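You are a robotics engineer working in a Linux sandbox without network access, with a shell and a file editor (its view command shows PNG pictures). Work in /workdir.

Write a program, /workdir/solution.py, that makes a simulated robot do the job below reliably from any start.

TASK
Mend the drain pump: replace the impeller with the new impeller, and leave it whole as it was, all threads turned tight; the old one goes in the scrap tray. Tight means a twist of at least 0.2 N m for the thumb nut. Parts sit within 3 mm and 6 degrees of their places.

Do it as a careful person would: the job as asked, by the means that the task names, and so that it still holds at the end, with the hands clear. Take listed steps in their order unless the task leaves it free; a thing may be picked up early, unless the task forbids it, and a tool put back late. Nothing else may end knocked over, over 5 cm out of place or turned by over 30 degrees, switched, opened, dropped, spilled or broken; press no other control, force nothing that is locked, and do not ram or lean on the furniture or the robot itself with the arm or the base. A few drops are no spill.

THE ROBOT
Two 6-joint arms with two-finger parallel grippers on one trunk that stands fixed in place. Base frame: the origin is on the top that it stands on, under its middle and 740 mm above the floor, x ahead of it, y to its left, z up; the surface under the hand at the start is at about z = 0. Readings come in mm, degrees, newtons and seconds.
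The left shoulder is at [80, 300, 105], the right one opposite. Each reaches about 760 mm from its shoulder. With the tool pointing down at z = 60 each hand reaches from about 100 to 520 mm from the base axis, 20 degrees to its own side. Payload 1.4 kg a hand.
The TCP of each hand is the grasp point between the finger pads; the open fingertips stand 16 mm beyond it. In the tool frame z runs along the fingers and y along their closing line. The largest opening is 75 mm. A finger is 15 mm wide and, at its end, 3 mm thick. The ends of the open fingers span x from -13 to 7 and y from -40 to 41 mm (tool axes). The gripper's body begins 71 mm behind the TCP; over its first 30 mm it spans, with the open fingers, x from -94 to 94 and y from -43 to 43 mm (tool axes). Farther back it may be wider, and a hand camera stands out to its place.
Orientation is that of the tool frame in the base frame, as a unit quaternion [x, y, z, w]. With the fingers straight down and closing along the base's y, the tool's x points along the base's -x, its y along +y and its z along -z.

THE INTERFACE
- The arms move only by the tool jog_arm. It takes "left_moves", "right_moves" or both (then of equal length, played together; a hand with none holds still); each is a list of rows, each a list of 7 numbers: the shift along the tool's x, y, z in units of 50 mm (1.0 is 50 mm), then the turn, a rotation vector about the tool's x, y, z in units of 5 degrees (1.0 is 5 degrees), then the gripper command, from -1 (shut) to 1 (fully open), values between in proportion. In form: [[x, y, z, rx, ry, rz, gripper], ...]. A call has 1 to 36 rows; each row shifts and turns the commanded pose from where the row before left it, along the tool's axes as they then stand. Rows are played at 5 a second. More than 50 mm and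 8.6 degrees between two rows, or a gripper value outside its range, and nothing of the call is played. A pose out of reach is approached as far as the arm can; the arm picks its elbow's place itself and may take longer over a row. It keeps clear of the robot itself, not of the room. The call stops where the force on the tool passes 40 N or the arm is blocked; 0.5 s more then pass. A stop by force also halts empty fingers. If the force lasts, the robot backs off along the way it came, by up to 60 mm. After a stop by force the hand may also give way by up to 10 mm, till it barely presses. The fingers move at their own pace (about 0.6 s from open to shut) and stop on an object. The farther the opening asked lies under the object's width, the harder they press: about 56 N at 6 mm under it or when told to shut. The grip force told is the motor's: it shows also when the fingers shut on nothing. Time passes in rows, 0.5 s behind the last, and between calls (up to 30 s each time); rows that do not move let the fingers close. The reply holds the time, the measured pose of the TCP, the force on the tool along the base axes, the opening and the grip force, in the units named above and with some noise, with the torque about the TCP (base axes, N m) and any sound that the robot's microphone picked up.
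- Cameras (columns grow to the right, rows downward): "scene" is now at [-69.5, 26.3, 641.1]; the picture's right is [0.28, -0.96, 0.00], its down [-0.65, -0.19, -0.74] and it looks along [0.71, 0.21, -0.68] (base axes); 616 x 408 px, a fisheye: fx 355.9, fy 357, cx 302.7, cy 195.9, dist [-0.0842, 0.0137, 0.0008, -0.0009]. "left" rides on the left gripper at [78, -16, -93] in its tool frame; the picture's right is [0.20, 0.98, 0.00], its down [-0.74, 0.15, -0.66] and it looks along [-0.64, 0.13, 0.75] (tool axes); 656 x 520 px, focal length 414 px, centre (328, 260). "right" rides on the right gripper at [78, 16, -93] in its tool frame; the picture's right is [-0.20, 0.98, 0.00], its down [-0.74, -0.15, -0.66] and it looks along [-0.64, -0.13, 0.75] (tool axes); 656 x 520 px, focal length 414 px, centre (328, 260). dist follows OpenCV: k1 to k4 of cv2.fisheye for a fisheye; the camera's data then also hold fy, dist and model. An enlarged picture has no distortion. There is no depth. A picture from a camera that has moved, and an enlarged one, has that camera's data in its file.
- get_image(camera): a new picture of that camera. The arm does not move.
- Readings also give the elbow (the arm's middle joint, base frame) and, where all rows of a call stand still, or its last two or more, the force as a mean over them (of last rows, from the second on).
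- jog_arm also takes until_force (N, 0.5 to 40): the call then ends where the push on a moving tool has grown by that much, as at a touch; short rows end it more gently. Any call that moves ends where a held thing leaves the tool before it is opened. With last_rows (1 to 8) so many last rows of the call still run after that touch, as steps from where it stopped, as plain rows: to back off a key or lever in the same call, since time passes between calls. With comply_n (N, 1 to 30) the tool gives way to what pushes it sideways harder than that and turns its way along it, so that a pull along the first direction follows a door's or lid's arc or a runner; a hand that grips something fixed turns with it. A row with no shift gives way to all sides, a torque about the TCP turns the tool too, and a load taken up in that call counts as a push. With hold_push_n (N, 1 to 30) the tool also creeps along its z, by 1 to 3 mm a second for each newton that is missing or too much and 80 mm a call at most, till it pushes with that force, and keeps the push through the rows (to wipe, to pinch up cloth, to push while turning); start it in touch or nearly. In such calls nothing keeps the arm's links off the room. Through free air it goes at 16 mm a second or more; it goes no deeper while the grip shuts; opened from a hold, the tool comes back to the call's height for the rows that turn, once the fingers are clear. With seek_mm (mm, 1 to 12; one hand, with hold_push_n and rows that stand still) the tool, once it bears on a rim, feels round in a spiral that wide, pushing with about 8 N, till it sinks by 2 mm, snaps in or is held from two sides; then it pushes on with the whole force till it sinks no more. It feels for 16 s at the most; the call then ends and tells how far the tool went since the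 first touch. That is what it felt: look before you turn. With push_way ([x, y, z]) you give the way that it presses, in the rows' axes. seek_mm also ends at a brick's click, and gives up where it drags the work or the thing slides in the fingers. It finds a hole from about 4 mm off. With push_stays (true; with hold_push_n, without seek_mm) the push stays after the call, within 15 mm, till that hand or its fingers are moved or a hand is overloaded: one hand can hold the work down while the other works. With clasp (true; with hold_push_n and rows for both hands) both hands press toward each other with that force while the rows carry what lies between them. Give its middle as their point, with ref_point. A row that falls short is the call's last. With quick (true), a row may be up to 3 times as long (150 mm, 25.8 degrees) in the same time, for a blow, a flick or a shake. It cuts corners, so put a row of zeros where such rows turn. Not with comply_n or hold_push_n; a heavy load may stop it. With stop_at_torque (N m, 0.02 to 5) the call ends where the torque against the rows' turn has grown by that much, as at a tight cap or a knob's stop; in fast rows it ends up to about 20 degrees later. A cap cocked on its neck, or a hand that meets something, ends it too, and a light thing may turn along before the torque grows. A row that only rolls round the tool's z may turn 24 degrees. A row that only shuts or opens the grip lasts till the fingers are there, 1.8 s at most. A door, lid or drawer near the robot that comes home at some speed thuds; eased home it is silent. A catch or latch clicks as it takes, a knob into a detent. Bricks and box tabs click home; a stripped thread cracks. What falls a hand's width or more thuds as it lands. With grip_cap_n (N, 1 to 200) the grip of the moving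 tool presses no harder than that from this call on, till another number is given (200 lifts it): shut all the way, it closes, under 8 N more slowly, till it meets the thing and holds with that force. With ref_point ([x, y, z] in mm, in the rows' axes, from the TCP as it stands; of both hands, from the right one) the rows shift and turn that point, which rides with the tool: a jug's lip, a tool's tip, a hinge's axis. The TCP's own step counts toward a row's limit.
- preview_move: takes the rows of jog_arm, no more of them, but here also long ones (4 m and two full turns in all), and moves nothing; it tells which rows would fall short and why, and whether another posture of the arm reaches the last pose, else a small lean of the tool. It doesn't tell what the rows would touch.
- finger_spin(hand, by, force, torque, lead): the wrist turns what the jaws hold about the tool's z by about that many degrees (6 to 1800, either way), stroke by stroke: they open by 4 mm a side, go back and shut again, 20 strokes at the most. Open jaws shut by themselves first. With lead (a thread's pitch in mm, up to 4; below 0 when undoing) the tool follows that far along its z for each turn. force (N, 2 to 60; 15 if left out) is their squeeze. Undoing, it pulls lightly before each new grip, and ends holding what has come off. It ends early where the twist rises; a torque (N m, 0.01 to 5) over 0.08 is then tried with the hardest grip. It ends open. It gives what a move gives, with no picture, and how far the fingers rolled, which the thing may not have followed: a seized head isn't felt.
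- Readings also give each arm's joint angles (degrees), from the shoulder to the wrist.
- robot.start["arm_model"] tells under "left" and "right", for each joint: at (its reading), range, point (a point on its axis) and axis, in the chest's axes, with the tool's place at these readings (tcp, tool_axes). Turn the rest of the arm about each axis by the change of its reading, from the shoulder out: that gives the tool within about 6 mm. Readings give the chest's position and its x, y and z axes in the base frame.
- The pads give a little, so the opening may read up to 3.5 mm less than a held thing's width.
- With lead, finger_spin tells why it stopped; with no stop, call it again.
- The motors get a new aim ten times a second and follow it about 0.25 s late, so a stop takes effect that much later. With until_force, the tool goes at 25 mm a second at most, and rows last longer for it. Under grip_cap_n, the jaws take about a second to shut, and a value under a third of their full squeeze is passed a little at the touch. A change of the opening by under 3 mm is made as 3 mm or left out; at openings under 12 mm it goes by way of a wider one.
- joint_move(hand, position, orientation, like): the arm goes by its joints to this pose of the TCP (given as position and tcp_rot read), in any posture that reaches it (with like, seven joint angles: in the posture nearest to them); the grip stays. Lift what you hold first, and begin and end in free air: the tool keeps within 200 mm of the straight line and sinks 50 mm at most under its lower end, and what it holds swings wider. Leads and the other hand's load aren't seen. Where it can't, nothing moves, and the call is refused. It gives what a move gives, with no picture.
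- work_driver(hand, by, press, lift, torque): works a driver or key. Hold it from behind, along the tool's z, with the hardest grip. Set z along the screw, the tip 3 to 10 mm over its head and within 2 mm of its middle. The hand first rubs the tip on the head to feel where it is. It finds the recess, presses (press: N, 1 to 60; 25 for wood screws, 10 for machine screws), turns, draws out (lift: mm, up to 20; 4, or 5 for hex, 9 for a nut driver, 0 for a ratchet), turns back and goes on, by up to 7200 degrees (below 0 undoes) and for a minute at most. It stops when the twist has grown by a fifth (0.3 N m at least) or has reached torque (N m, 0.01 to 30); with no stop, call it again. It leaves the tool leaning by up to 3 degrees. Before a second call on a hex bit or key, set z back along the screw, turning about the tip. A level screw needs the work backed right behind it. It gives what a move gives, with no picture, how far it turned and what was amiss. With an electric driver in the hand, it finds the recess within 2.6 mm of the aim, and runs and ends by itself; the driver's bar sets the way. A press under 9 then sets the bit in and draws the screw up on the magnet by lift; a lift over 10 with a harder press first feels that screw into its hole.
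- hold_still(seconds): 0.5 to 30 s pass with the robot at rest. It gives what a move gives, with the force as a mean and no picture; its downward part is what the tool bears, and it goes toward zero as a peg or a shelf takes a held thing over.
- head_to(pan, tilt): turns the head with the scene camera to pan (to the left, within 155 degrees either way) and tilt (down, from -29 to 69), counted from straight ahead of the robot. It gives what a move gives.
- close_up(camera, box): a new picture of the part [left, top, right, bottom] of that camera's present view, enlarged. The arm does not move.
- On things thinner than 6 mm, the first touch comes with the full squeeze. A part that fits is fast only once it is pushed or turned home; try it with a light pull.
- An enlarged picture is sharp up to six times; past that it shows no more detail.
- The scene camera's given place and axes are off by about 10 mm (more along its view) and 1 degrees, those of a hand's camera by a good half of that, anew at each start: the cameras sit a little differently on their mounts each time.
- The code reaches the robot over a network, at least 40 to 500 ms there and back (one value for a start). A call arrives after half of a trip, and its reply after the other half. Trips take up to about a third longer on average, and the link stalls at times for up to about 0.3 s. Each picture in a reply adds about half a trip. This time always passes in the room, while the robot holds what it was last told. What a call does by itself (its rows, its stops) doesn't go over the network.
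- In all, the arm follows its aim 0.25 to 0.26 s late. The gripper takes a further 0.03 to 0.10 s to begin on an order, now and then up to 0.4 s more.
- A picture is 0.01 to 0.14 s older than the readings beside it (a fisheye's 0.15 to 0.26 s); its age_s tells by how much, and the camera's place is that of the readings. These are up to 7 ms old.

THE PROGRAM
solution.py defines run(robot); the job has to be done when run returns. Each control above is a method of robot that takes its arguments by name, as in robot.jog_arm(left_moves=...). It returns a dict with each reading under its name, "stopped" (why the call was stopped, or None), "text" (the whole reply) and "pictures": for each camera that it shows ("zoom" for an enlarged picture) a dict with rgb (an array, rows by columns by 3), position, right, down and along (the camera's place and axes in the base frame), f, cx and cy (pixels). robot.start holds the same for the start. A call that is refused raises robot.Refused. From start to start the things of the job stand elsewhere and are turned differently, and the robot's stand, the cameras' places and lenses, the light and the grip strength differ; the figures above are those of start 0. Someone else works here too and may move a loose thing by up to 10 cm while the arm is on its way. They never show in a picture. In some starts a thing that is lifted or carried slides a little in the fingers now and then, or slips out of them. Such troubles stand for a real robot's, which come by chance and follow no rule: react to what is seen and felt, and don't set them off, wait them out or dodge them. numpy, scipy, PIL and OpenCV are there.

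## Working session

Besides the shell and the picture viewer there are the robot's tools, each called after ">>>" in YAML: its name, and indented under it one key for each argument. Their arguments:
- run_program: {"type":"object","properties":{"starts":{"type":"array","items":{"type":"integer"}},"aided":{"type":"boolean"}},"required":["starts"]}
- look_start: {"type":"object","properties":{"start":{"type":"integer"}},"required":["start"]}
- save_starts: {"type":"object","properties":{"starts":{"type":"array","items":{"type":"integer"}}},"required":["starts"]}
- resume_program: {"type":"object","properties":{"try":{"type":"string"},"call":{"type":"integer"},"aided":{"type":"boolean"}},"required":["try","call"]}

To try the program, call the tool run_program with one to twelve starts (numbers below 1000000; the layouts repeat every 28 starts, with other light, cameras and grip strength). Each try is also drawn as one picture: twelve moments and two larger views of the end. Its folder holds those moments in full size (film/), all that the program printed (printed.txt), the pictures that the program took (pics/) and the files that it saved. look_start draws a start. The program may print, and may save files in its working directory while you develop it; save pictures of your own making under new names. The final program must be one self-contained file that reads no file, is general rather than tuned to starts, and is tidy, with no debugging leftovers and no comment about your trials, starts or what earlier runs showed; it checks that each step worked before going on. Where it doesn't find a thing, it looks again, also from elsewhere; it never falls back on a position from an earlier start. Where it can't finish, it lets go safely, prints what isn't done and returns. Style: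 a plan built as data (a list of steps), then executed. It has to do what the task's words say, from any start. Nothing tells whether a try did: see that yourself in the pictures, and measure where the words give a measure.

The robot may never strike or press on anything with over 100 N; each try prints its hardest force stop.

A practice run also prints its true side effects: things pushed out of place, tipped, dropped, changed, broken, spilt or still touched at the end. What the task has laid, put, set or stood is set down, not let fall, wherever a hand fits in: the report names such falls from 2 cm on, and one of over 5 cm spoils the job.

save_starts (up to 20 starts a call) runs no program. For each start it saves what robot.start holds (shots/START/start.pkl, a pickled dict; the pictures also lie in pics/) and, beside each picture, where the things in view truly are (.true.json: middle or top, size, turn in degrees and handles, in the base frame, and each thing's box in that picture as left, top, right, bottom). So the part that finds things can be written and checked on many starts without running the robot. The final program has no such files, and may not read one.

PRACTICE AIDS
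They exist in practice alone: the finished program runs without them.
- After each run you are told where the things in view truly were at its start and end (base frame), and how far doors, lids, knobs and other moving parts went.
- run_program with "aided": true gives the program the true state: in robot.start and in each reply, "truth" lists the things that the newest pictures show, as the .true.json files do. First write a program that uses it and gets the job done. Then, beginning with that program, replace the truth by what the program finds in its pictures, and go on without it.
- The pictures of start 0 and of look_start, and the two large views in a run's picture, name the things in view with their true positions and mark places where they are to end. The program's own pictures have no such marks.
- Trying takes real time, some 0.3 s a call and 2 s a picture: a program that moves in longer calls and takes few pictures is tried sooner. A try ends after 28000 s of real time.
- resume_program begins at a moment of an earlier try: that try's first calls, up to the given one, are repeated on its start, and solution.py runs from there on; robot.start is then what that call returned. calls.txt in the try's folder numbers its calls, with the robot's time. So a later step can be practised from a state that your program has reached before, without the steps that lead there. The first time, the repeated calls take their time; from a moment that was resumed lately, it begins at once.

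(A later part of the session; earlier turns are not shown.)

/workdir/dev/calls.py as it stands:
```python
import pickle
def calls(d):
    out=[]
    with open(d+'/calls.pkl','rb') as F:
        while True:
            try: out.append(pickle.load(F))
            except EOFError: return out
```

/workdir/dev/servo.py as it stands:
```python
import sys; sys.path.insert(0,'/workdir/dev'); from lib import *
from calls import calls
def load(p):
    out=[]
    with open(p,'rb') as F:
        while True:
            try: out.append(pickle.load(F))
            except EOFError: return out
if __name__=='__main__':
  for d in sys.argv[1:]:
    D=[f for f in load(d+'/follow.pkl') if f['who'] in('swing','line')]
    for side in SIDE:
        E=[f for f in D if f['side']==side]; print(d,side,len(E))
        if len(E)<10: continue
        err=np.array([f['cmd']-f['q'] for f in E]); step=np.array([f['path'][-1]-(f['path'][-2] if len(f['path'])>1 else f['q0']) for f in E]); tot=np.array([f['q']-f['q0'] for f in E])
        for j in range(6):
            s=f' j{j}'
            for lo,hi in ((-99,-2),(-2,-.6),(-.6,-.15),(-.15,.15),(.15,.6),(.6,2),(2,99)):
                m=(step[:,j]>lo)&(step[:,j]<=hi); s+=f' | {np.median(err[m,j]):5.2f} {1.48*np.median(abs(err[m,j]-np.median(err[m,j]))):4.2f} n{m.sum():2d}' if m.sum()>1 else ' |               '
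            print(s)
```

```bash
cd /workdir && awk '/==== STEP 14/,/==== STEP 15/' runs/032_start8/log.txt | cut -c1-260 | head -120
```

```text
==== STEP 14 run down first thumb nut at call 464 t869.6 wall 1731
  > choose_grasp first thumb nut  
  < choose_grasp ['left', (array([ 6., -1., 23.]), -10)]
  > come_down left first thumb nut 
#465 t876.4 jog_ar l n14 [124.4, 50.9, 74.5] F [-0.1, -3.3, 2.0] [0.04, 0.04, 0.02] w 41.9 0.1 
#466 get_image {'camera': 'left'}
   fit 466.1 sight score 0.96 n 105 moved [ 2.87 -3.59  0.41 -0.05  0.08  0.01] sd [0.62 0.19 0.95 0.59 0.62 4.1 ] 0.2s
#467 t878.2 jog_ar l n3 [127.5, 52.2, 37.0] F [-2.1, 0.4, 2.9] [0.13, 0.02, 0.1] w 41.9 0.1 
#468 get_image {'camera': 'left'}
   fit 468.1 sight score 0.89 n 139 moved [ 0.48  1.7  -0.02  0.12 -0.02 -0.22] sd [0.53 0.14 0.57 0.49 0.44 1.  ] 0.1s
#469 t879.8 jog_ar l n2 [126.1, 53.3, 21.2] F [1.1, -0.4, 2.3] [0.06, 0.06, -0.01] w 41.9 0.2 
#470 get_image {'camera': 'left'}
   fit 470.1 sight score 0.85 n 151 moved [ 0.03 -0.04  0.39 -0.04  0.1  -0.05] sd [0.49 0.13 0.42 0.47 0.42 1.02] 0.3s
#471 t881.3 jog_ar l n1 [124.2, 55.6, 21.6] F [0.3, -1.9, 0.8] [0.01, -0.03, 0.02] w 41.9 0.1 
#472 t882.2 jog_ar l n1 [124.7, 55.1, 21.6] F [0.3, 0.5, 0.7] [0.03, 0.01, -0.03] w 41.9 0.2 
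#473 t883.4 jog_ar l n1 [125.2, 55.1, 21.5] F [-0.2, 0.4, 0.7] [0.03, 0.04, 0.02] w 24.8 53.8 
#474 t884.5 jog_ar l n1 [124.7, 55.3, 28.1] F [-0.1, 0.5, -4.0] [-0.06, -0.04, 0.01] w 24.8 53.8 
  > lift_off left first thumb nut 
#475 t886.6 jog_ar l n7 [126.0, 55.2, 76.4] F [-0.3, 0.4, -3.2] [-0.06, -0.02, 0.03] w 24.8 54.4 
#476 get_image {'camera': 'left'}
   fit 476.1 measure score 0.70 n 99 moved [-0.61  0.35 -0.15  0.09 -0.03 -0.  ] sd [0.8  0.28 0.71 0.87 0.69 1.  ] 0.1s
   fit 476.2 measure score 0.73 n 101 moved [-0.76  0.45 -0.27  0.42  0.1   4.  ] sd [1.03 0.37 0.87 1.45 0.97 3.  ] 0.7s
  > choose_spin first thumb nut  
  < choose_spin [np.float64(18.39195019533225), (array([249.,  98., 125.]), 140)]
  > carry first thumb nut 
#477 t890.3 jog_ar l n8 [191.8, 102.4, 187.1] F [-1.4, -1.5, -2.0] [-0.08, -0.06, -0.06] w 24.8 54.1 
  > gauge left 
#478 get_image {'camera': 'left'}
   fit 478.1 sight score 0.84 n 283 moved [-2.05  4.75 -1.85  0.21  0.15  0.59] sd [0.38 0.38 0.67 0.17 0.13 0.21] 0.5s
   fit 478.2 measure score 0.81 n 97 moved [ 0.15  0.27  0.16 -0.08  0.03 -0.  ] sd [0.84 0.26 0.71 0.87 0.7  1.  ] 0.1s
    miss [  -1.92  -54.82   42.77    4.16    0.32 -132.18]
#479 t893.0 jog_ar l n4 [249.3, 101.1, 168.5] F [-6.0, 4.2, -5.6] [0.12, -0.02, 0.1] w 24.8 54.3 
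  > slip_on first thumb nut 
  > gauge left 
#480 get_image {'camera': 'left'}
   fit 480.1 sight score 0.78 n 391 moved [ 0.98 -2.24  0.   -0.31  0.07 -0.44] sd [0.28 0.19 0.33 0.1  0.1  0.15] 1.6s
   fit 480.2 measure score 0.91 n 101 moved [-0.03 -0.13 -0.1  -0.04 -0.03  0.  ] sd [0.78 0.23 0.65 0.8  0.68 1.  ] 0.1s
    miss [  -2.13    2.76   24.08   -0.62    0.48 -129.63]
  > line_up first thumb nut 
#481 t895.3 jog_ar l n1 [247.8, 97.8, 162.2] F [3.9, -3.0, 2.4] [0.14, 0.0, 0.02] w 24.8 54.4 
  > gauge left
#482 get_image {'camera': 'left'}
   fit 482.1 sight score 0.82 n 387 moved [ 0.13  0.13  0.37  0.03 -0.02 -0.03] sd [0.23 0.17 0.3  0.08 0.08 0.13] 1.6s
   fit 482.2 measure score 0.90 n 98 moved [ 0.03  0.    0.03  0.    0.02 -0.  ] sd [0.81 0.23 0.67 0.8  0.68 1.  ] 0.2s
    miss [   0.46    1.98   17.43   -0.19   -0.25 -129.7 ]
#483 t897.6 jog_ar l n1 [244.3, 99.6, 161.9] F [-2.5, 1.6, -3.1] [-0.01, -0.01, 0.0] w 24.8 54.2 
#484 t898.5 jog_ar l n1 [246.2, 99.1, 163.4] F [-1.2, 0.7, -1.1] [-0.01, 0.03, 0.0] w 24.8 53.8 
#485 t899.5 jog_ar l n1 [245.6, 100.2, 160.4] F [-3.3, 2.6, -4.2] [-0.07, -0.06, 0.01] w 24.8 54.2 
#486 t900.5 jog_ar l n1 [246.5, 99.2, 161.4] F [-0.8, -0.4, -1.2] [0.06, 0.0, 0.06] w 24.8 54.6 
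  > gauge left
#487 get_image {'camera': 'left'}
   fit 487.1 sight score 0.79 n 364 moved [-0.2  -0.02 -0.04 -0.01  0.05 -0.06] sd [0.25 0.18 0.32 0.09 0.09 0.14] 1.2s
   fit 487.2 measure score 0.90 n 99 moved [-0.04 -0.01  0.03 -0.01  0.01 -0.  ] sd [0.82 0.24 0.68 0.82 0.69 1.  ] 0.1s
    miss [  -0.48   -0.73   16.57   -2.22   -0.91 -129.91]
#488 t902.6 jog_ar l n1 [245.9, 100.3, 161.8] F [-1.5, 1.6, -3.9] [-0.05, -0.04, 0.02] w 24.8 54.4 
  > gauge left
#489 get_image {'camera': 'left'}
   fit 489.1 sight score 0.80 n 359 moved [-0.26 -0.24 -0.17 -0.04  0.06 -0.01] sd [0.23 0.17 0.3  0.08 0.07 0.12] 0.6s
   fit 489.2 measure score 0.91 n 102 moved [-0.07 -0.02 -0.05 -0.01  0.01 -0.  ] sd [0.8  0.23 0.66 0.81 0.68 1.  ] 0.1s
    miss [  -1.11   -1.25   17.02   -2.41   -0.97 -129.9 ]
#490 t904.9 jog_ar l n1 [246.4, 98.6, 151.6] F [-3.1, 3.7, -3.1] [-0.09, -0.18, -0.04] w 24.8 54.6 
#491 t905.8 jog_ar l n1 [245.6, 98.4, 151.4] F [4.0, -3.7, 6.7] [0.07, 0.22, 0.0] w 24.8 54.1 
#492 t906.8 jog_ar l n1 [245.7, 98.6, 151.1] F [5.0, -4.1, 9.0] [0.07, 0.24, 0.11] w 24.8 53.8 
#493 t907.7 jog_ar l n1 [245.3, 98.3, 150.6] F [3.1, -0.9, 12.5] [0.0, 0.19, 0.03] w 24.8 54.0 
  > gauge left
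#494 get_image {'camera': 'left'}
   fit 494.1 sight score 0.75 n 395 moved [ 0.29  0.02 -0.59 -0.03  0.08  0.23] sd [0.25 0.18 0.31 0.09 0.09 0.14] 1.8s
   fit 494.2 measure score 0.86 n 97 moved [ 0.28 -0.02 -0.21 -0.2  -0.17 -0.  ] sd [0.86 0.24 0.71 0.81 0.74 1.  ] 0.2s
    miss [   0.15   -0.35    6.3     0.88    0.3  -130.11]
  > let_go first thumb nut  pump
#495 t910.0 jog_ar l n1 [245.1, 98.6, 151.1] F [-1.9, 4.4, -5.5] [-0.19, 0.0, -0.05] w 24.8 53.4 
#496 t911.2 jog_ar l n1 [245.2, 98.6, 151.1] F [0.0, 2.0, -1.6] [0.02, 0.0, -0.04] w 41.6 0.2 
#497 t912.5 jog_ar l n2 [246.5, 97.6, 170.0] F [-3.0, 4.3, -3.6] [-0.04, -0.06, -0.01] w 41.6 0.1 
#498 get_image {'camera': 'left'}
  > check_seat left  first thumb nut 
   fit 498.1 sight score 0.81 n 361 moved [ 0.13 -0.    0.66  0.04 -0.07 -0.04] sd [0.27 0.19 0.35 0.09 0.09 0.15] 1.5s
   fit 498.2 measure score 0.96 n 125 moved [ 0.37  0.1   0.72 -0.01  0.07 -0.  ] sd [0.48 0.12 0.53 0.29 0.29 3.  ] 0.1s
  < seat True 6.22 [([250.0, 96.0, 138.0], -59.0)]
  > choose_strokes first thumb nut
  < choose_strokes ['left', 5, np.float64(-62.37257023548352), np.float64(147.62742976451648)]
  > come_down left first thumb nut 
#499 t915.9 jog_ar l n6 [248.7, 96.6, 168.7] F [-1.8, 0.8, -0.2] [-0.03, 0.0, 0.08] w 41.6 0.1 
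#500 get_image {'camera': 'left'}
  > check_seat left  first thumb nut 
   fit 500.1 sight score 0.84 n 339 moved [-2.25  0.65  0.74 -0.01  0.03  0.05] sd [0.26 0.11 0.31 0.08 0.12 0.14] 1.0s
   fit 500.2 measure score 0.83 n 121 moved [ 0.39  0.66 -0.06 -0.01  0.01  0.  ] sd [0.42 0.18 0.58 0.29 0.29 3.  ] 0.2s
  < seat True 6.16 [([250.0, 96.0, 138.0], -59.0)]
#501 t918.1 jog_ar l n1 [249.3, 97.6, 165.3] F [3.8, -6.5, 4.2] [0.04, 0.06, 0.03] w 41.6 0.1 
#502 get_image {'camera': 'left'}
  > check_seat left  first thumb nut 
   fit 502.1 sight score 0.84 n 340 moved [ 0.31  0.16  0.25  0.06 -0.1  -0.06] sd [0.25 0.11 0.29 0.07 0.11 0.12] 0.9s
   fit 502.2 measure score 0.89 n 129 moved [ 0.45  0.7  -0.12 -0.    0.01  0.  ] sd [0.41 0.18 0.55 0.29 0.29 3.  ] 0.1s
  < seat True 6.04 [([250.0, 96.0, 138.0], -59.0)]
#503 t920.4 jog_ar l n2 [249.2, 97.2, 150.3] F [2.6, -4.0, 1.7] [0.08, 0.05, -0.01] w 41.6 0.0 
#504 get_image {'camera': 'left'}
  > check_seat left  first thumb nut 
   fit 504.1 sight score 0.82 n 375 moved [ 0.15 -0.46 -0.2  -0.07  0.    0.02] sd [0.23 0.1  0.26 0.07 0.1  0.12] 0.5s
   fit 504.2 measure score 0.75 n 154 moved [ 0.22  0.72  0.17  0.01 -0.   -0.  ] sd [0.38 0.17 0.44 0.29 0.29 3.  ] 0.1s
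   fit 504.3 measure score 0.78 n 154 moved [0.26 0.75 0.21 0.19 0.01 0.  ] sd [0.46 0.23 0.48 0.8  0.77 4.  ] 0.4s
  < seat True 6.21 [([250.0, 96.0, 138.0], -59.0)]
#505 t922.9 jog_ar l n1 [247.3, 100.6, 151.5] F [-3.7, 2.2, -2.6] [-0.01, -0.01, -0.03] w 41.6 0.0 
#506 t923.9 jog_ar l n1 [249.2, 99.5, 152.0] F [-2.9, 2.0, -0.3] [0.01, 0.02, -0.06] w 41.6 0.2 
#507 t925.4 jog_ar l n4 [250.2, 98.2, 151.0] F [5.0, -6.1, 3.4] [0.13, 0.01, 0.06] w 41.6 0.1 {'quick': True}
#508 get_image {'camera': 'left'}
  > check_seat left  first thumb nut 
   fit 508.1 sight score 0.83 n 359 moved [ 1.31 -1.08  0.34 -0.04 -0.19 -0.08] sd [0.23 0.1  0.27 0.07 0.1  0.12] 1.2s
   fit 508.2 measure score 0.78 n 152 moved [ 0.34  0.69 -0.01  0.    0.   -0.  ] sd [0.38 0.18 0.44 0.29 0.29 3.  ] 0.1s
  < seat True 6.2 [([250.0, 96.0, 138.0], -59.0)]
#509 t927.5 jog_ar l n1 [247.5, 100.1, 151.4] F [-2.6, 4.3, -3.1] [-0.03, -0.06, 0.02] w 41.6 0.1 
#510 t928.8 jog_ar l n1 [247.2, 99.9, 151.5] F [-2.1, 2.6, -0.1] [-0.08, -0.01, -0.02] w 24.4 49.2 
#511 t931.1 jog_ar l n14 [256.3, 102.8, 150.9] F [-2.1, -11.4, 4.4] [0.53, -0.04, 0.16] w 24.4 49.2 {'quick': True, 'stop_at_torque': 0.35} left hand out of reach, approached as far as the arm can: row 8 (row 8: joint 4, 6 at its end (1 is at the shoulder); sh
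#512 t932.1 joint_ l n0 [255.9, 99.8, 150.8] F [0.7, -1.7, 0.8] [0.24, 0.11, -0.02] w 24.4 48.6 {'like': [49.6, -1.2, 0.0, 99.1, 84.0, 84.2, -117.6]}
!! run down first thumb nut: the left arm cannot go on this way
  > recover
  > withdraw left
#513 t933.0 jog_ar l n1 [255.8, 99.6, 150.7] F [0.0, 0.1, -0.8] [0.07, 0.02, 0.02] w 24.4 48.7 
#514 t934.4 jog_ar l n1 [256.1, 99.9, 150.7] F [-0.2, -0.6, -0.1] [0.0, 0.02, 0.03] w 41.2 0.1 
#515 t935.5 jog_ar l n2 [257.2, 97.2, 167.4] F [-2.4, 4.6, -5.1] [-0.03, -0.04, -0.03] w 41.2 0.0 
  > withdraw right
  > choose_strokes first thumb nut
```

```bash
cd /workdir && for s in 5 7 14; do echo "=== $s"; grep -n -E "^====|^!!" runs/032_start$s/log.txt | head -40; done
```

```text
=== 5
1:==== STEP 0 look round pump, scrap tray, leaflet, new impeller at call 0 t0.0 wall 0
57:==== STEP 1 get bearings at call 18 t0.0 wall 139
76:==== STEP 2 find scrap tray at call 27 t57.1 wall 185
80:==== STEP 3 find new impeller at call 27 t57.1 wall 185
84:==== STEP 4 unscrew first thumb nut at call 27 t57.1 wall 185
238:==== STEP 5 set aside first thumb nut at call 100 t193.8 wall 445
266:==== STEP 6 unscrew second thumb nut at call 116 t216.6 wall 488
418:==== STEP 7 set aside second thumb nut at call 189 t349.2 wall 688
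448:==== STEP 8 set aside lint chamber at call 207 t373.9 wall 720
474:!! set aside lint chamber: the lint chamber faces the other way
503:!! set aside lint chamber: the pump is not seen
531:!! set aside lint chamber: the pump is not seen
547:!! set aside lint chamber: the lint chamber faces the other way
611:==== STEP 9 set aside volute at call 263 t470.2 wall 899
674:==== STEP 10 scrap old impeller, scrap tray at call 294 t511.4 wall 971
744:==== STEP 11 fit new impeller at call 328 t556.5 wall 1056
869:==== STEP 12 fit volute at call 383 t637.8 wall 1238
1086:==== STEP 13 fit lint chamber at call 491 t760.0 wall 1559
1131:!! fit lint chamber: the pump is not seen
1216:==== STEP 14 run down first thumb nut at call 548 t850.3 wall 1758
1688:!! run down first thumb nut: the first thumb nut does not go on
2152:!! run down first thumb nut: the first thumb nut does not go on
2584:!! run down first thumb nut: the first thumb nut does not go on
3051:!! run down first thumb nut: the first thumb nut does not go on
3475:!! run down first thumb nut: the first thumb nut does not go on
3890:!! run down first thumb nut: the first thumb nut does not go on
4259:!! run down first thumb nut: the first thumb nut does not go on
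4558:!! run down first thumb nut: no hand can turn the first thumb nut
4562:==== STEP 99 recover at call 2026 t2613.8 wall 5083
4569:==== STEP 18 clear hands at call 2026 t2613.8 wall 5083
4574:!! Not done: run down first thumb nut; run down second thumb nut; tighten second thumb nut; tighten first thumb nut
=== 7
1:==== STEP 0 look round pump, scrap tray, leaflet, new impeller at call 0 t0.0 wall 0
66:==== STEP 1 get bearings at call 21 t0.0 wall 160
84:==== STEP 2 find scrap tray at call 30 t65.8 wall 201
88:==== STEP 3 find new impeller at call 30 t65.8 wall 201
92:==== STEP 4 unscrew first thumb nut at call 30 t65.8 wall 201
241:==== STEP 5 set aside first thumb nut at call 105 t225.2 wall 498
270:==== STEP 6 unscrew second thumb nut at call 122 t246.2 wall 531
284:!! unscrew second thumb nut: the second thumb nut has to be taken another way
450:==== STEP 7 set aside second thumb nut at call 208 t396.0 wall 767
480:==== STEP 8 set aside lint chamber at call 227 t420.1 wall 802
507:!! set aside lint chamber: the lint chamber faces the other way
522:!! set aside lint chamber: the lint chamber faces the other way
593:==== STEP 9 set aside volute at call 269 t487.5 wall 913
657:==== STEP 10 scrap old impeller, scrap tray at call 302 t529.8 wall 976
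726:==== STEP 11 fit new impeller at call 338 t573.1 wall 1047
826:==== STEP 12 fit volute at call 379 t636.9 wall 1183
932:==== STEP 13 fit lint chamber at call 434 t698.7 wall 1299
1222:==== STEP 14 run down first thumb nut at call 580 t845.6 wall 1611
1358:!! run down first thumb nut: the left arm cannot go on this way
1389:!! run down first thumb nut: the left arm cannot go on this way
1422:!! run down first thumb nut: the left arm cannot go on this way
1457:!! run down first thumb nut: the left arm cannot go on this way
1465:!! run down first thumb nut: no hand can turn the first thumb nut
1470:!! run down first thumb nut: no hand can turn the first thumb nut
1475:!! run down first thumb nut: no hand can turn the first thumb nut
1480:!! run down first thumb nut: no hand can turn the first thumb nut
1484:==== STEP 99 recover at call 679 t978.2 wall 1846
1491:==== STEP 18 clear hands at call 679 t978.2 wall 1846
1496:!! Not done: run down first thumb nut; run down second thumb nut; tighten second thumb nut; tighten first thumb nut
=== 14
1:==== STEP 0 look round pump, scrap tray, leaflet, new impeller at call 0 t0.0 wall 0
41:==== STEP 1 get bearings at call 12 t0.0 wall 114
59:==== STEP 2 find scrap tray at call 21 t52.9 wall 163
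63:==== STEP 3 find new impeller at call 21 t52.9 wall 163
67:==== STEP 4 unscrew first thumb nut at call 21 t52.9 wall 163
217:==== STEP 5 set aside first thumb nut at call 95 t209.5 wall 467
247:==== STEP 6 unscrew second thumb nut at call 113 t232.0 wall 507
262:!! unscrew second thumb nut: the second thumb nut has to be taken another way
460:==== STEP 7 set aside second thumb nut at call 212 t399.8 wall 779
489:==== STEP 8 set aside lint chamber at call 230 t419.0 wall 806
517:!! set aside lint chamber: the lint chamber faces the other way
533:!! set aside lint chamber: the lint chamber faces the other way
561:!! set aside lint chamber: the lint chamber faces the other way
590:!! set aside lint chamber: the pump is not seen
618:!! set aside lint chamber: the pump is not seen
646:!! set aside lint chamber: the pump is not seen
675:!! set aside lint chamber: the pump is not seen
694:!! set aside lint chamber: the lint chamber faces the other way
698:==== STEP 99 recover at call 281 t522.4 wall 1012
705:==== STEP 18 clear hands at call 281 t522.4 wall 1012
710:!! Not done: set aside lint chamber; set aside volute; scrap old impeller, scrap tray; fit new impeller; fit volute; fit lint chamber; run down first thumb nut; run down second thumb nut; tighten second thumb nut; tighten first thumb nut
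```

```bash
cd /workdir && cat dev/t_flip2.py; cat dev/replay.py; cat dev/offline.py
```

```text
import sys,re; sys.path.insert(0,'/workdir/dev'); from replay import *
from collections import defaultdict
R=defaultdict(list); T=the_things()
for d in sys.argv[1:]:
    P=pics(d); S={s['n']:s for s in load(d+'/sight.pkl')}; name=None; n=None; chk=None
    for l in open(d+'/log.txt'):
        kind=None
        if l.startswith('==== STEP'): name=next((k for k in ('volute','lint chamber') if k in l),None)
        elif 'get_image' in l: n=int(l.split()[0][1:])
        elif name and l.startswith('    miss') and n in S:
            v=np.array(l.split('[')[1].split(']')[0].split(),float); kind='held'; pose=S[n]['place']@T[name].seat.pose@twist(v)
        elif name and l.startswith('  < seat True') and n in S: kind='seat'; pose=S[n]['place']@T[name].seat.pose
        elif name and ' sight score' in l and n in S and S[n]['solids']==len(T[name].shape) and S[n]['fit'][2]>.5: kind='table'; pose=S[n]['place']
        if kind and (kind!='held' or n%3==0):
            p=picture(P[n],S[n]); t=T[name]; e=inv(p.camera)@pose
            e=p.fit(partial(p.edges,t.shape),e,spread(2,2,2,1,1,1)).pose; f=[]
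            for a in (0,180):
                Q=e@frame(rz(a)); ed=p.edges(t.shape[2:3],Q,[(t.shape,Q)]); g,w=p.match(ed,3); hit=w*(norm(g-ed.pixels,1)<2); f.append(((hit-.45)*ed.weights).sum())
            R[name,kind].append((round(f[0]-f[1]),round(f[0]),d[-7:],n))
for k,v in R.items(): v.sort(); print(k,len(v),'median',v[len(v)//2][0],[(float(a),float(b),c,d) for a,b,c,d in v[:9]])
import sys; sys.path.insert(0,'/workdir/dev'); from lib import *
from servo import load
from calls import calls
import glob
def pics(d):
    """call number -> picture file"""
    files=sorted(glob.glob(d+'/pics/*.png')); files=[f for f in files if not os.path.basename(f).startswith('000_')]
    ns=[n for n,name,k,e in calls(d) if name in('get_image','close_up')]
    assert len(ns)==len(files),(len(ns),len(files)); return dict(zip(ns,files))
def picture(f,s):
    p=Picture(loadpic(f)); p.camera=forward(s['side'],s['q']+s['offsets'])@s['eye']; hide_gripper(p,inv(s['eye']),s['width']); return p
import sys; sys.path.insert(0,'/workdir/dev'); from lib import *
def restore(path):
    d=pickle.load(open(path,'rb')); m=Mechanic.__new__(Mechanic); m.robot=None; m.things=the_things(); m.pump=m.things['pump']; m.head_error=d['head_error']; m.table_end=d['table_end']; m.arms=[]; m.setbacks=0; m.chance=np.random.default_rng(0); m.head_error=m.head_error if m.head_error.ndim==2 else shift(*m.head_error)
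    for a in d['arms']: x=Arm.__new__(Arm); x.play=np.zeros(6); x.dead_ends=[]; x.__dict__.update(a); x.robot=None; m.arms.append(x)
    for n,t in d['things'].items():
        m.things[n].__dict__.update(t); m.things[n].on={None:None,'left':m.arms[0],'right':m.arms[1],**m.things}[t['on']]
    return m
```

```bash
cd /workdir && sed -n 448,560p runs/032_start5/log.txt | cut -c1-200; sed -n 489,535p runs/032_start14/log.txt | cut -c1-200
```

```text
==== STEP 8 set aside lint chamber at call 207 t373.9 wall 720
  > choose_grasp lint chamber  
  < choose_grasp ['left', (array([-8.,  0., 26.]), 180)]
  > come_down left lint chamber 
#208 t377.1 jog_ar l n11 [295.6, 206.9, 179.3] F [-4.3, 1.8, -5.7] [0.02, -0.14, 0.12] w 74.7 0.0 
  > gauge left 
#209 get_image {'camera': 'left'}
   fit 209.1 sight score 0.77 n 268 moved [ 4.54  1.1   1.77  0.28 -0.33  0.58] sd [0.58 0.23 0.33 0.12 0.18 0.16] 0.4s
#210 t379.3 jog_ar l n5 [252.3, 161.6, 171.4] F [-0.8, 1.8, -1.0] [0.02, -0.03, -0.04] w 74.7 0.0 
#211 get_image {'camera': 'left'}
  > check_seat left  lint chamber 
   fit 211.1 sight score 0.83 n 77 moved [ 0.98 -0.46  0.08 -0.04 -0.21  0.1 ] sd [0.69 0.25 0.67 0.14 0.17 0.25] 0.8s
   fit 211.2 measure score 0.81 n 326 moved [-0.32 -0.16  0.09 -0.02  0.02 -0.17] sd [0.3  0.11 0.27 0.25 0.22 0.2 ] 0.5s
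  < seat True 0.0 [([250.0, 157.0, 112.0], -90.0)]
#212 t381.1 jog_ar l n2 [252.3, 161.7, 150.8] F [3.4, -1.6, 2.9] [0.11, 0.04, 0.03] w 74.7 0.1 
#213 get_image {'camera': 'left'}
  > check_seat left  lint chamber 
   fit 213.1 sight score 0.80 n 104 moved [ 0.11  0.2  -0.05 -0.06 -0.02 -0.1 ] sd [0.54 0.19 0.51 0.11 0.16 0.2 ] 1.0s
   fit 213.2 measure score 0.78 n 425 moved [-0.29 -0.49  0.2   0.07 -0.01 -0.  ] sd [0.28 0.09 0.21 0.21 0.18 0.11] 0.5s
  < seat True 0.0 [([250.0, 157.0, 112.0], -90.0)]
#214 t383.6 jog_ar l n5 [252.9, 161.5, 116.7] F [1.6, -1.2, 2.4] [0.07, 0.08, -0.05] w 74.7 0.1 
#215 get_image {'camera': 'left'}
  > check_seat left  lint chamber 
   fit 215.1 sight score 0.82 n 131 moved [ 0.67 -0.04 -0.28 -0.04 -0.07  0.06] sd [0.37 0.23 0.44 0.1  0.18 0.15] 0.6s
   fit 215.2 measure score 0.75 n 563 moved [-0.53 -0.39  0.47  0.09  0.04  0.27] sd [0.17 0.08 0.1  0.18 0.12 0.08] 0.3s
  < seat True 0.0 [([250.0, 157.0, 112.0], -90.0)]
!! set aside lint chamber: the lint chamber faces the other way
  > recover
  > withdraw left
#216 t386.6 jog_ar l n6 [253.8, 163.0, 166.5] F [-2.6, 2.2, -4.1] [-0.03, -0.07, -0.03] w 74.7 0.0 
  > withdraw right
  > choose_grasp lint chamber  
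  < choose_grasp ['left', (array([ 9., -0., 26.]), 0)]
  > come_down left lint chamber 
#217 t387.6 jog_ar l n2 [254.0, 162.4, 172.2] F [2.2, -1.3, 3.4] [0.11, 0.04, -0.01] w 74.7 0.0 
#218 get_image {'camera': 'left'}
  > check_seat left  lint chamber 
   fit 218.1 sight score 0.64 n 42 moved [-0.55 -0.31  0.16 -0.01 -0.01  0.21] sd [0.94 0.5  0.99 0.2  0.19 0.35] 0.3s
   fit 218.2 sight score 0.71 n 41 moved [ 0.47 -0.38 -1.19 -0.13 -0.03  0.09] sd [1.02 0.49 1.25 0.21 0.17 0.37] 1.7s
   fit 218.3 measure score 0.67 n 348 moved [ 0.75  0.41  1.1  -0.02  0.02  0.34] sd [0.36 0.13 0.3  0.24 0.22 0.23] 0.2s
   fit 218.4 measure score 0.71 n 350 moved [ 1.09  0.45  1.35 -0.05 -0.17  0.42] sd [0.44 0.17 0.34 0.38 0.31 0.21] 0.9s
  < seat True 0.0 [([250.0, 157.0, 112.0], -90.0)]
#219 t391.6 jog_ar l n2 [253.3, 161.5, 148.3] F [4.1, -0.8, 3.4] [0.13, 0.02, 0.0] w 74.7 0.0 
#220 get_image {'camera': 'left'}
  > check_seat left  lint chamber 
   fit 220.1 sight score 0.68 n 115 moved [-0.61  0.51  0.99  0.14  0.04  0.01] sd [0.57 0.22 0.45 0.12 0.17 0.18] 0.5s
   fit 220.2 sight score 0.68 n 115 moved [-0.61  0.51  0.99  0.14  0.04  0.01] sd [0.57 0.22 0.45 0.12 0.17 0.18] 2.9s
   fit 220.3 measure score 0.68 n 393 moved [0.23 0.47 0.86 0.05 0.01 0.24] sd [0.27 0.12 0.19 0.21 0.17 0.11] 0.3s
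   fit 220.4 measure score 0.68 n 394 moved [ 0.27  0.52  0.88  0.15 -0.02  0.25] sd [0.33 0.15 0.21 0.29 0.21 0.11] 1.9s
  < seat True 0.0 [([250.0, 157.0, 112.0], -90.0)]
#221 t397.4 jog_ar l n4 [252.4, 162.2, 115.5] F [3.9, -2.6, 2.0] [0.1, 0.11, 0.01] w 74.7 0.1 
#222 get_image {'camera': 'left'}
  > check_seat left  lint chamber 
   fit 222.1 sight score 0.43 n 245 moved [ 0.12  0.09  0.52  0.1  -0.04  0.05] sd [0.35 0.22 0.39 0.11 0.18 0.16] 0.6s
   fit 222.2 sight score 0.43 n 245 moved [ 0.12  0.09  0.52  0.1  -0.04  0.05] sd [0.35 0.22 0.39 0.11 0.18 0.16] 3.9s
!! set aside lint chamber: the pump is not seen
  > recover
  > withdraw left
#223 t403.3 jog_ar l n6 [253.5, 164.2, 165.5] F [-3.2, -1.0, -5.9] [-0.03, -0.12, 0.03] w 74.7 0.1 
  > withdraw right
  > choose_grasp lint chamber  
  < choose_grasp ['left', (array([ 9., -0., 26.]), 0)]
  > come_down left lint chamber 
#224 t404.1 jog_ar l n1 [253.6, 162.5, 172.2] F [-1.8, 1.9, -1.8] [0.06, 0.01, 0.02] w 74.7 0.0 
#225 get_image {'camera': 'left'}
  > check_seat left  lint chamber 
   fit 225.1 sight score 0.77 n 48 moved [ 0.   -0.22  0.55  0.03  0.02 -0.09] sd [0.99 0.35 0.99 0.17 0.19 0.25] 0.3s
   fit 225.2 measure score 0.72 n 328 moved [ 0.25  0.2   0.1   0.01 -0.07  0.29] sd [0.35 0.13 0.29 0.25 0.22 0.24] 0.2s
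   fit 225.3 measure score 0.73 n 326 moved [ 0.52  0.25  0.28  0.03 -0.3   0.36] sd [0.42 0.17 0.32 0.39 0.32 0.24] 1.0s
  < seat True 0.0 [([250.0, 157.0, 112.0], -90.0)]
#226 t406.8 jog_ar l n2 [251.7, 161.0, 150.4] F [2.0, 1.2, 1.6] [0.07, 0.05, -0.05] w 74.7 0.0 
#227 get_image {'camera': 'left'}
  > check_seat left  lint chamber 
   fit 227.1 sight score 0.71 n 101 moved [ 0.18 -0.38 -0.58 -0.06  0.04 -0.1 ] sd [0.6  0.21 0.5  0.12 0.16 0.18] 0.4s
   fit 227.2 sight score 0.74 n 98 moved [ 0.11 -0.39 -0.62 -0.07  0.05 -0.09] sd [0.62 0.22 0.48 0.12 0.16 0.18] 2.7s
   fit 227.3 measure score 0.68 n 401 moved [0.2  0.49 0.67 0.05 0.04 0.29] sd [0.31 0.12 0.21 0.22 0.18 0.11] 0.2s
   fit 227.4 measure score 0.70 n 399 moved [0.22 0.53 0.68 0.14 0.03 0.29] sd [0.37 0.15 0.24 0.3  0.22 0.11] 1.1s
  < seat True 0.0 [([250.0, 157.0, 112.0], -90.0)]
#228 t412.5 jog_ar l n5 [251.8, 161.9, 115.9] F [2.0, -1.6, 2.8] [0.09, 0.11, 0.1] w 74.7 0.1 
#229 get_image {'camera': 'left'}
  > check_seat left  lint chamber 
   fit 229.1 sight score 0.42 n 241 moved [-0.32  0.12  1.15  0.12  0.    0.12] sd [0.29 0.22 0.4  0.11 0.19 0.17] 0.5s
   fit 229.2 sight score 0.42 n 241 moved [-0.32  0.12  1.15  0.12  0.    0.12] sd [0.29 0.22 0.4  0.11 0.19 0.17] 8.7s
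!! set aside lint chamber: the pump is not seen
  > recover
  > withdraw left
#230 t418.4 jog_ar l n6 [252.9, 163.4, 165.2] F [-5.3, 1.1, -5.1] [-0.05, -0.06, 0.05] w 74.7 0.1 
  > withdraw right
  > choose_grasp lint chamber  
  < choose_grasp ['left', (array([ 7., -0., 26.]), 0)]
  > come_down left lint chamber 
#231 t419.5 jog_ar l n2 [253.1, 159.0, 172.0] F [-3.5, 4.1, -3.6] [-0.11, -0.03, -0.03] w 74.7 0.1 
#232 get_image {'camera': 'left'}
  > check_seat left  lint chamber 
   fit 232.1 sight score 0.74 n 103 moved [-2.13  0.59  1.36  0.25  0.16  0.29] sd [0.65 0.23 0.72 0.13 0.19 0.27] 0.4s
   fit 232.2 sight score 0.74 n 103 moved [-2.13  0.59  1.36  0.25  0.16  0.29] sd [0.65 0.23 0.72 0.13 0.19 0.27] 2.5s
   fit 232.3 measure score 0.67 n 354 moved [ 0.28 -0.09 -0.33  0.03 -0.04  0.15] sd [0.25 0.13 0.27 0.26 0.22 0.21] 0.5s
   fit 232.4 measure score 0.68 n 358 moved [ 0.4  -0.03 -0.25  0.18 -0.17  0.18] sd [0.32 0.2  0.3  0.46 0.33 0.22] 2.2s
  < seat True 0.0 [([250.0, 157.0, 112.0], -90.0)]
!! set aside lint chamber: the lint chamber faces the other way
  > recover
  > withdraw left
  > withdraw right
  > choose_grasp lint chamber  
  < choose_grasp ['left', (array([-7.,  0., 26.]), 180)]
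  > come_down left lint chamber 
#233 t424.0 jog_ar l n1 [253.3, 160.0, 173.4] F [0.3, 0.5, -2.7] [-0.08, 0.0, -0.02] w 74.7 0.1 
#234 get_image {'camera': 'left'}
  > check_seat left  lint chamber 
   fit 234.1 sight score 0.93 n 90 moved [-0.11 -0.22 -0.21 -0.02 -0.03 -0.05] sd [0.57 0.21 0.58 0.1  0.15 0.22] 1.2s
   fit 234.2 measure score 0.82 n 323 moved [-0.19  0.01 -0.19 -0.01  0.04 -0.23] sd [0.26 0.12 0.27 0.26 0.22 0.21] 0.4s
  < seat True 0.0 [([250.0, 157.0, 112.0], -90.0)]
#235 t425.9 jog_ar l n2 [252.2, 160.2, 151.4] F [3.8, -1.9, 3.6] [0.09, 0.08, 0.01] w 74.7 0.1 
==== STEP 8 set aside lint chamber at call 230 t419.0 wall 806
  > choose_grasp lint chamber  
  < choose_grasp ['left', (array([-7.,  0., 26.]), 180)]
  > come_down left lint chamber 
#231 t421.8 jog_ar l n9 [259.5, 125.4, 175.8] F [-2.7, 3.4, -3.3] [0.05, 0.01, 0.07] w 75.0 0.1 
  > gauge left 
#232 get_image {'camera': 'left'}
   fit 232.1 sight score 0.76 n 444 moved [0.81 0.96 0.68 0.72 0.01 0.21] sd [0.24 0.13 0.33 0.08 0.12 0.13] 1.8s
#233 t423.8 jog_ar l n3 [248.1, 53.6, 175.2] F [-1.5, 3.5, -2.7] [0.04, 0.02, 0.07] w 75.0 0.0 
#234 get_image {'camera': 'left'}
  > check_seat left  lint chamber 
   fit 234.1 sight score 0.79 n 121 moved [ 1.05  1.29  0.79  0.24 -0.16  0.22] sd [0.54 0.19 0.55 0.12 0.15 0.2 ] 0.4s
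   fit 234.2 measure score 0.76 n 337 moved [-0.12  0.34 -0.26 -0.07  0.08  0.12] sd [0.26 0.11 0.29 0.24 0.22 0.13] 0.2s
  < seat True 0.0 [([250.0, 57.0, 112.0], -90.0)]
#235 t425.6 jog_ar l n2 [250.5, 52.3, 151.5] F [2.7, -2.4, 2.9] [0.07, 0.08, -0.02] w 75.0 0.1 
#236 get_image {'camera': 'left'}
  > check_seat left  lint chamber 
   fit 236.1 sight score 0.80 n 135 moved [ 0.09 -0.11  0.07 -0.06 -0.02  0.03] sd [0.32 0.14 0.43 0.11 0.14 0.18] 0.7s
   fit 236.2 measure score 0.74 n 449 moved [-0.24  0.32  0.11 -0.06  0.05 -0.08] sd [0.22 0.1  0.19 0.22 0.17 0.11] 0.3s
   fit 236.3 measure score 0.71 n 453 moved [-0.52  0.17  0.26 -0.37  0.32 -0.37] sd [0.24 0.12 0.2  0.3  0.22 0.12] 1.9s
  < seat True 0.0 [([250.0, 57.0, 112.0], -90.0)]
#237 t429.1 jog_ar l n4 [251.2, 52.3, 119.2] F [1.5, -3.2, 2.2] [0.1, 0.08, -0.01] w 75.0 0.0 
#238 get_image {'camera': 'left'}
  > check_seat left  lint chamber 
   fit 238.1 sight score 0.82 n 177 moved [ 0.3   0.44 -0.7  -0.07 -0.02 -0.42] sd [0.31 0.17 0.33 0.08 0.16 0.12] 1.9s
   fit 238.2 measure score 0.59 n 542 moved [-0.54 -0.26  1.27 -0.    0.03  0.15] sd [0.21 0.09 0.14 0.19 0.15 0.08] 1.0s
   fit 238.3 measure score 0.60 n 549 moved [-0.89 -0.22  1.44  0.11  0.28  0.1 ] sd [0.18 0.1  0.13 0.22 0.15 0.08] 3.1s
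  < seat True 0.0 [([250.0, 57.0, 112.0], -90.0)]
!! set aside lint chamber: the lint chamber faces the other way
  > recover
  > withdraw left
#239 t433.6 jog_ar l n6 [251.9, 53.0, 169.5] F [-2.6, 3.1, -4.2] [-0.06, -0.08, 0.0] w 75.0 0.0 
  > withdraw right
  > choose_grasp lint chamber  
  < choose_grasp ['left', (array([ 7., -0., 26.]), 0)]
  > come_down left lint chamber 
#240 t434.4 jog_ar l n1 [252.8, 52.0, 174.2] F [-3.3, 2.9, -2.6] [-0.07, -0.09, 0.03] w 75.0 0.1 
#241 get_image {'camera': 'left'}
  > check_seat left  lint chamber 
   fit 241.1 sight score 0.61 n 130 moved [-0.4  -0.44 -0.   -0.01  0.04  0.08] sd [0.59 0.21 0.7  0.13 0.17 0.27] 0.8s
   fit 241.2 sight score 0.62 n 125 moved [-1.16 -0.44 -0.39 -0.11  0.14  0.  ] sd [0.67 0.21 0.76 0.15 0.25 0.28] 4.4s
   fit 241.3 measure score 0.61 n 348 moved [ 0.25  0.26  1.23  0.06 -0.08  0.78] sd [0.35 0.15 0.35 0.26 0.25 0.22] 0.3s
   fit 241.4 measure score 0.65 n 366 moved [ 0.84  0.46  1.71  0.34 -0.56  0.9 ] sd [0.42 0.2  0.38 0.44 0.37 0.21] 2.2s
  < seat True 0.0 [([250.0, 57.0, 112.0], -90.0)]
!! set aside lint chamber: the lint chamber faces the other way
  > recover
  > withdraw left
```

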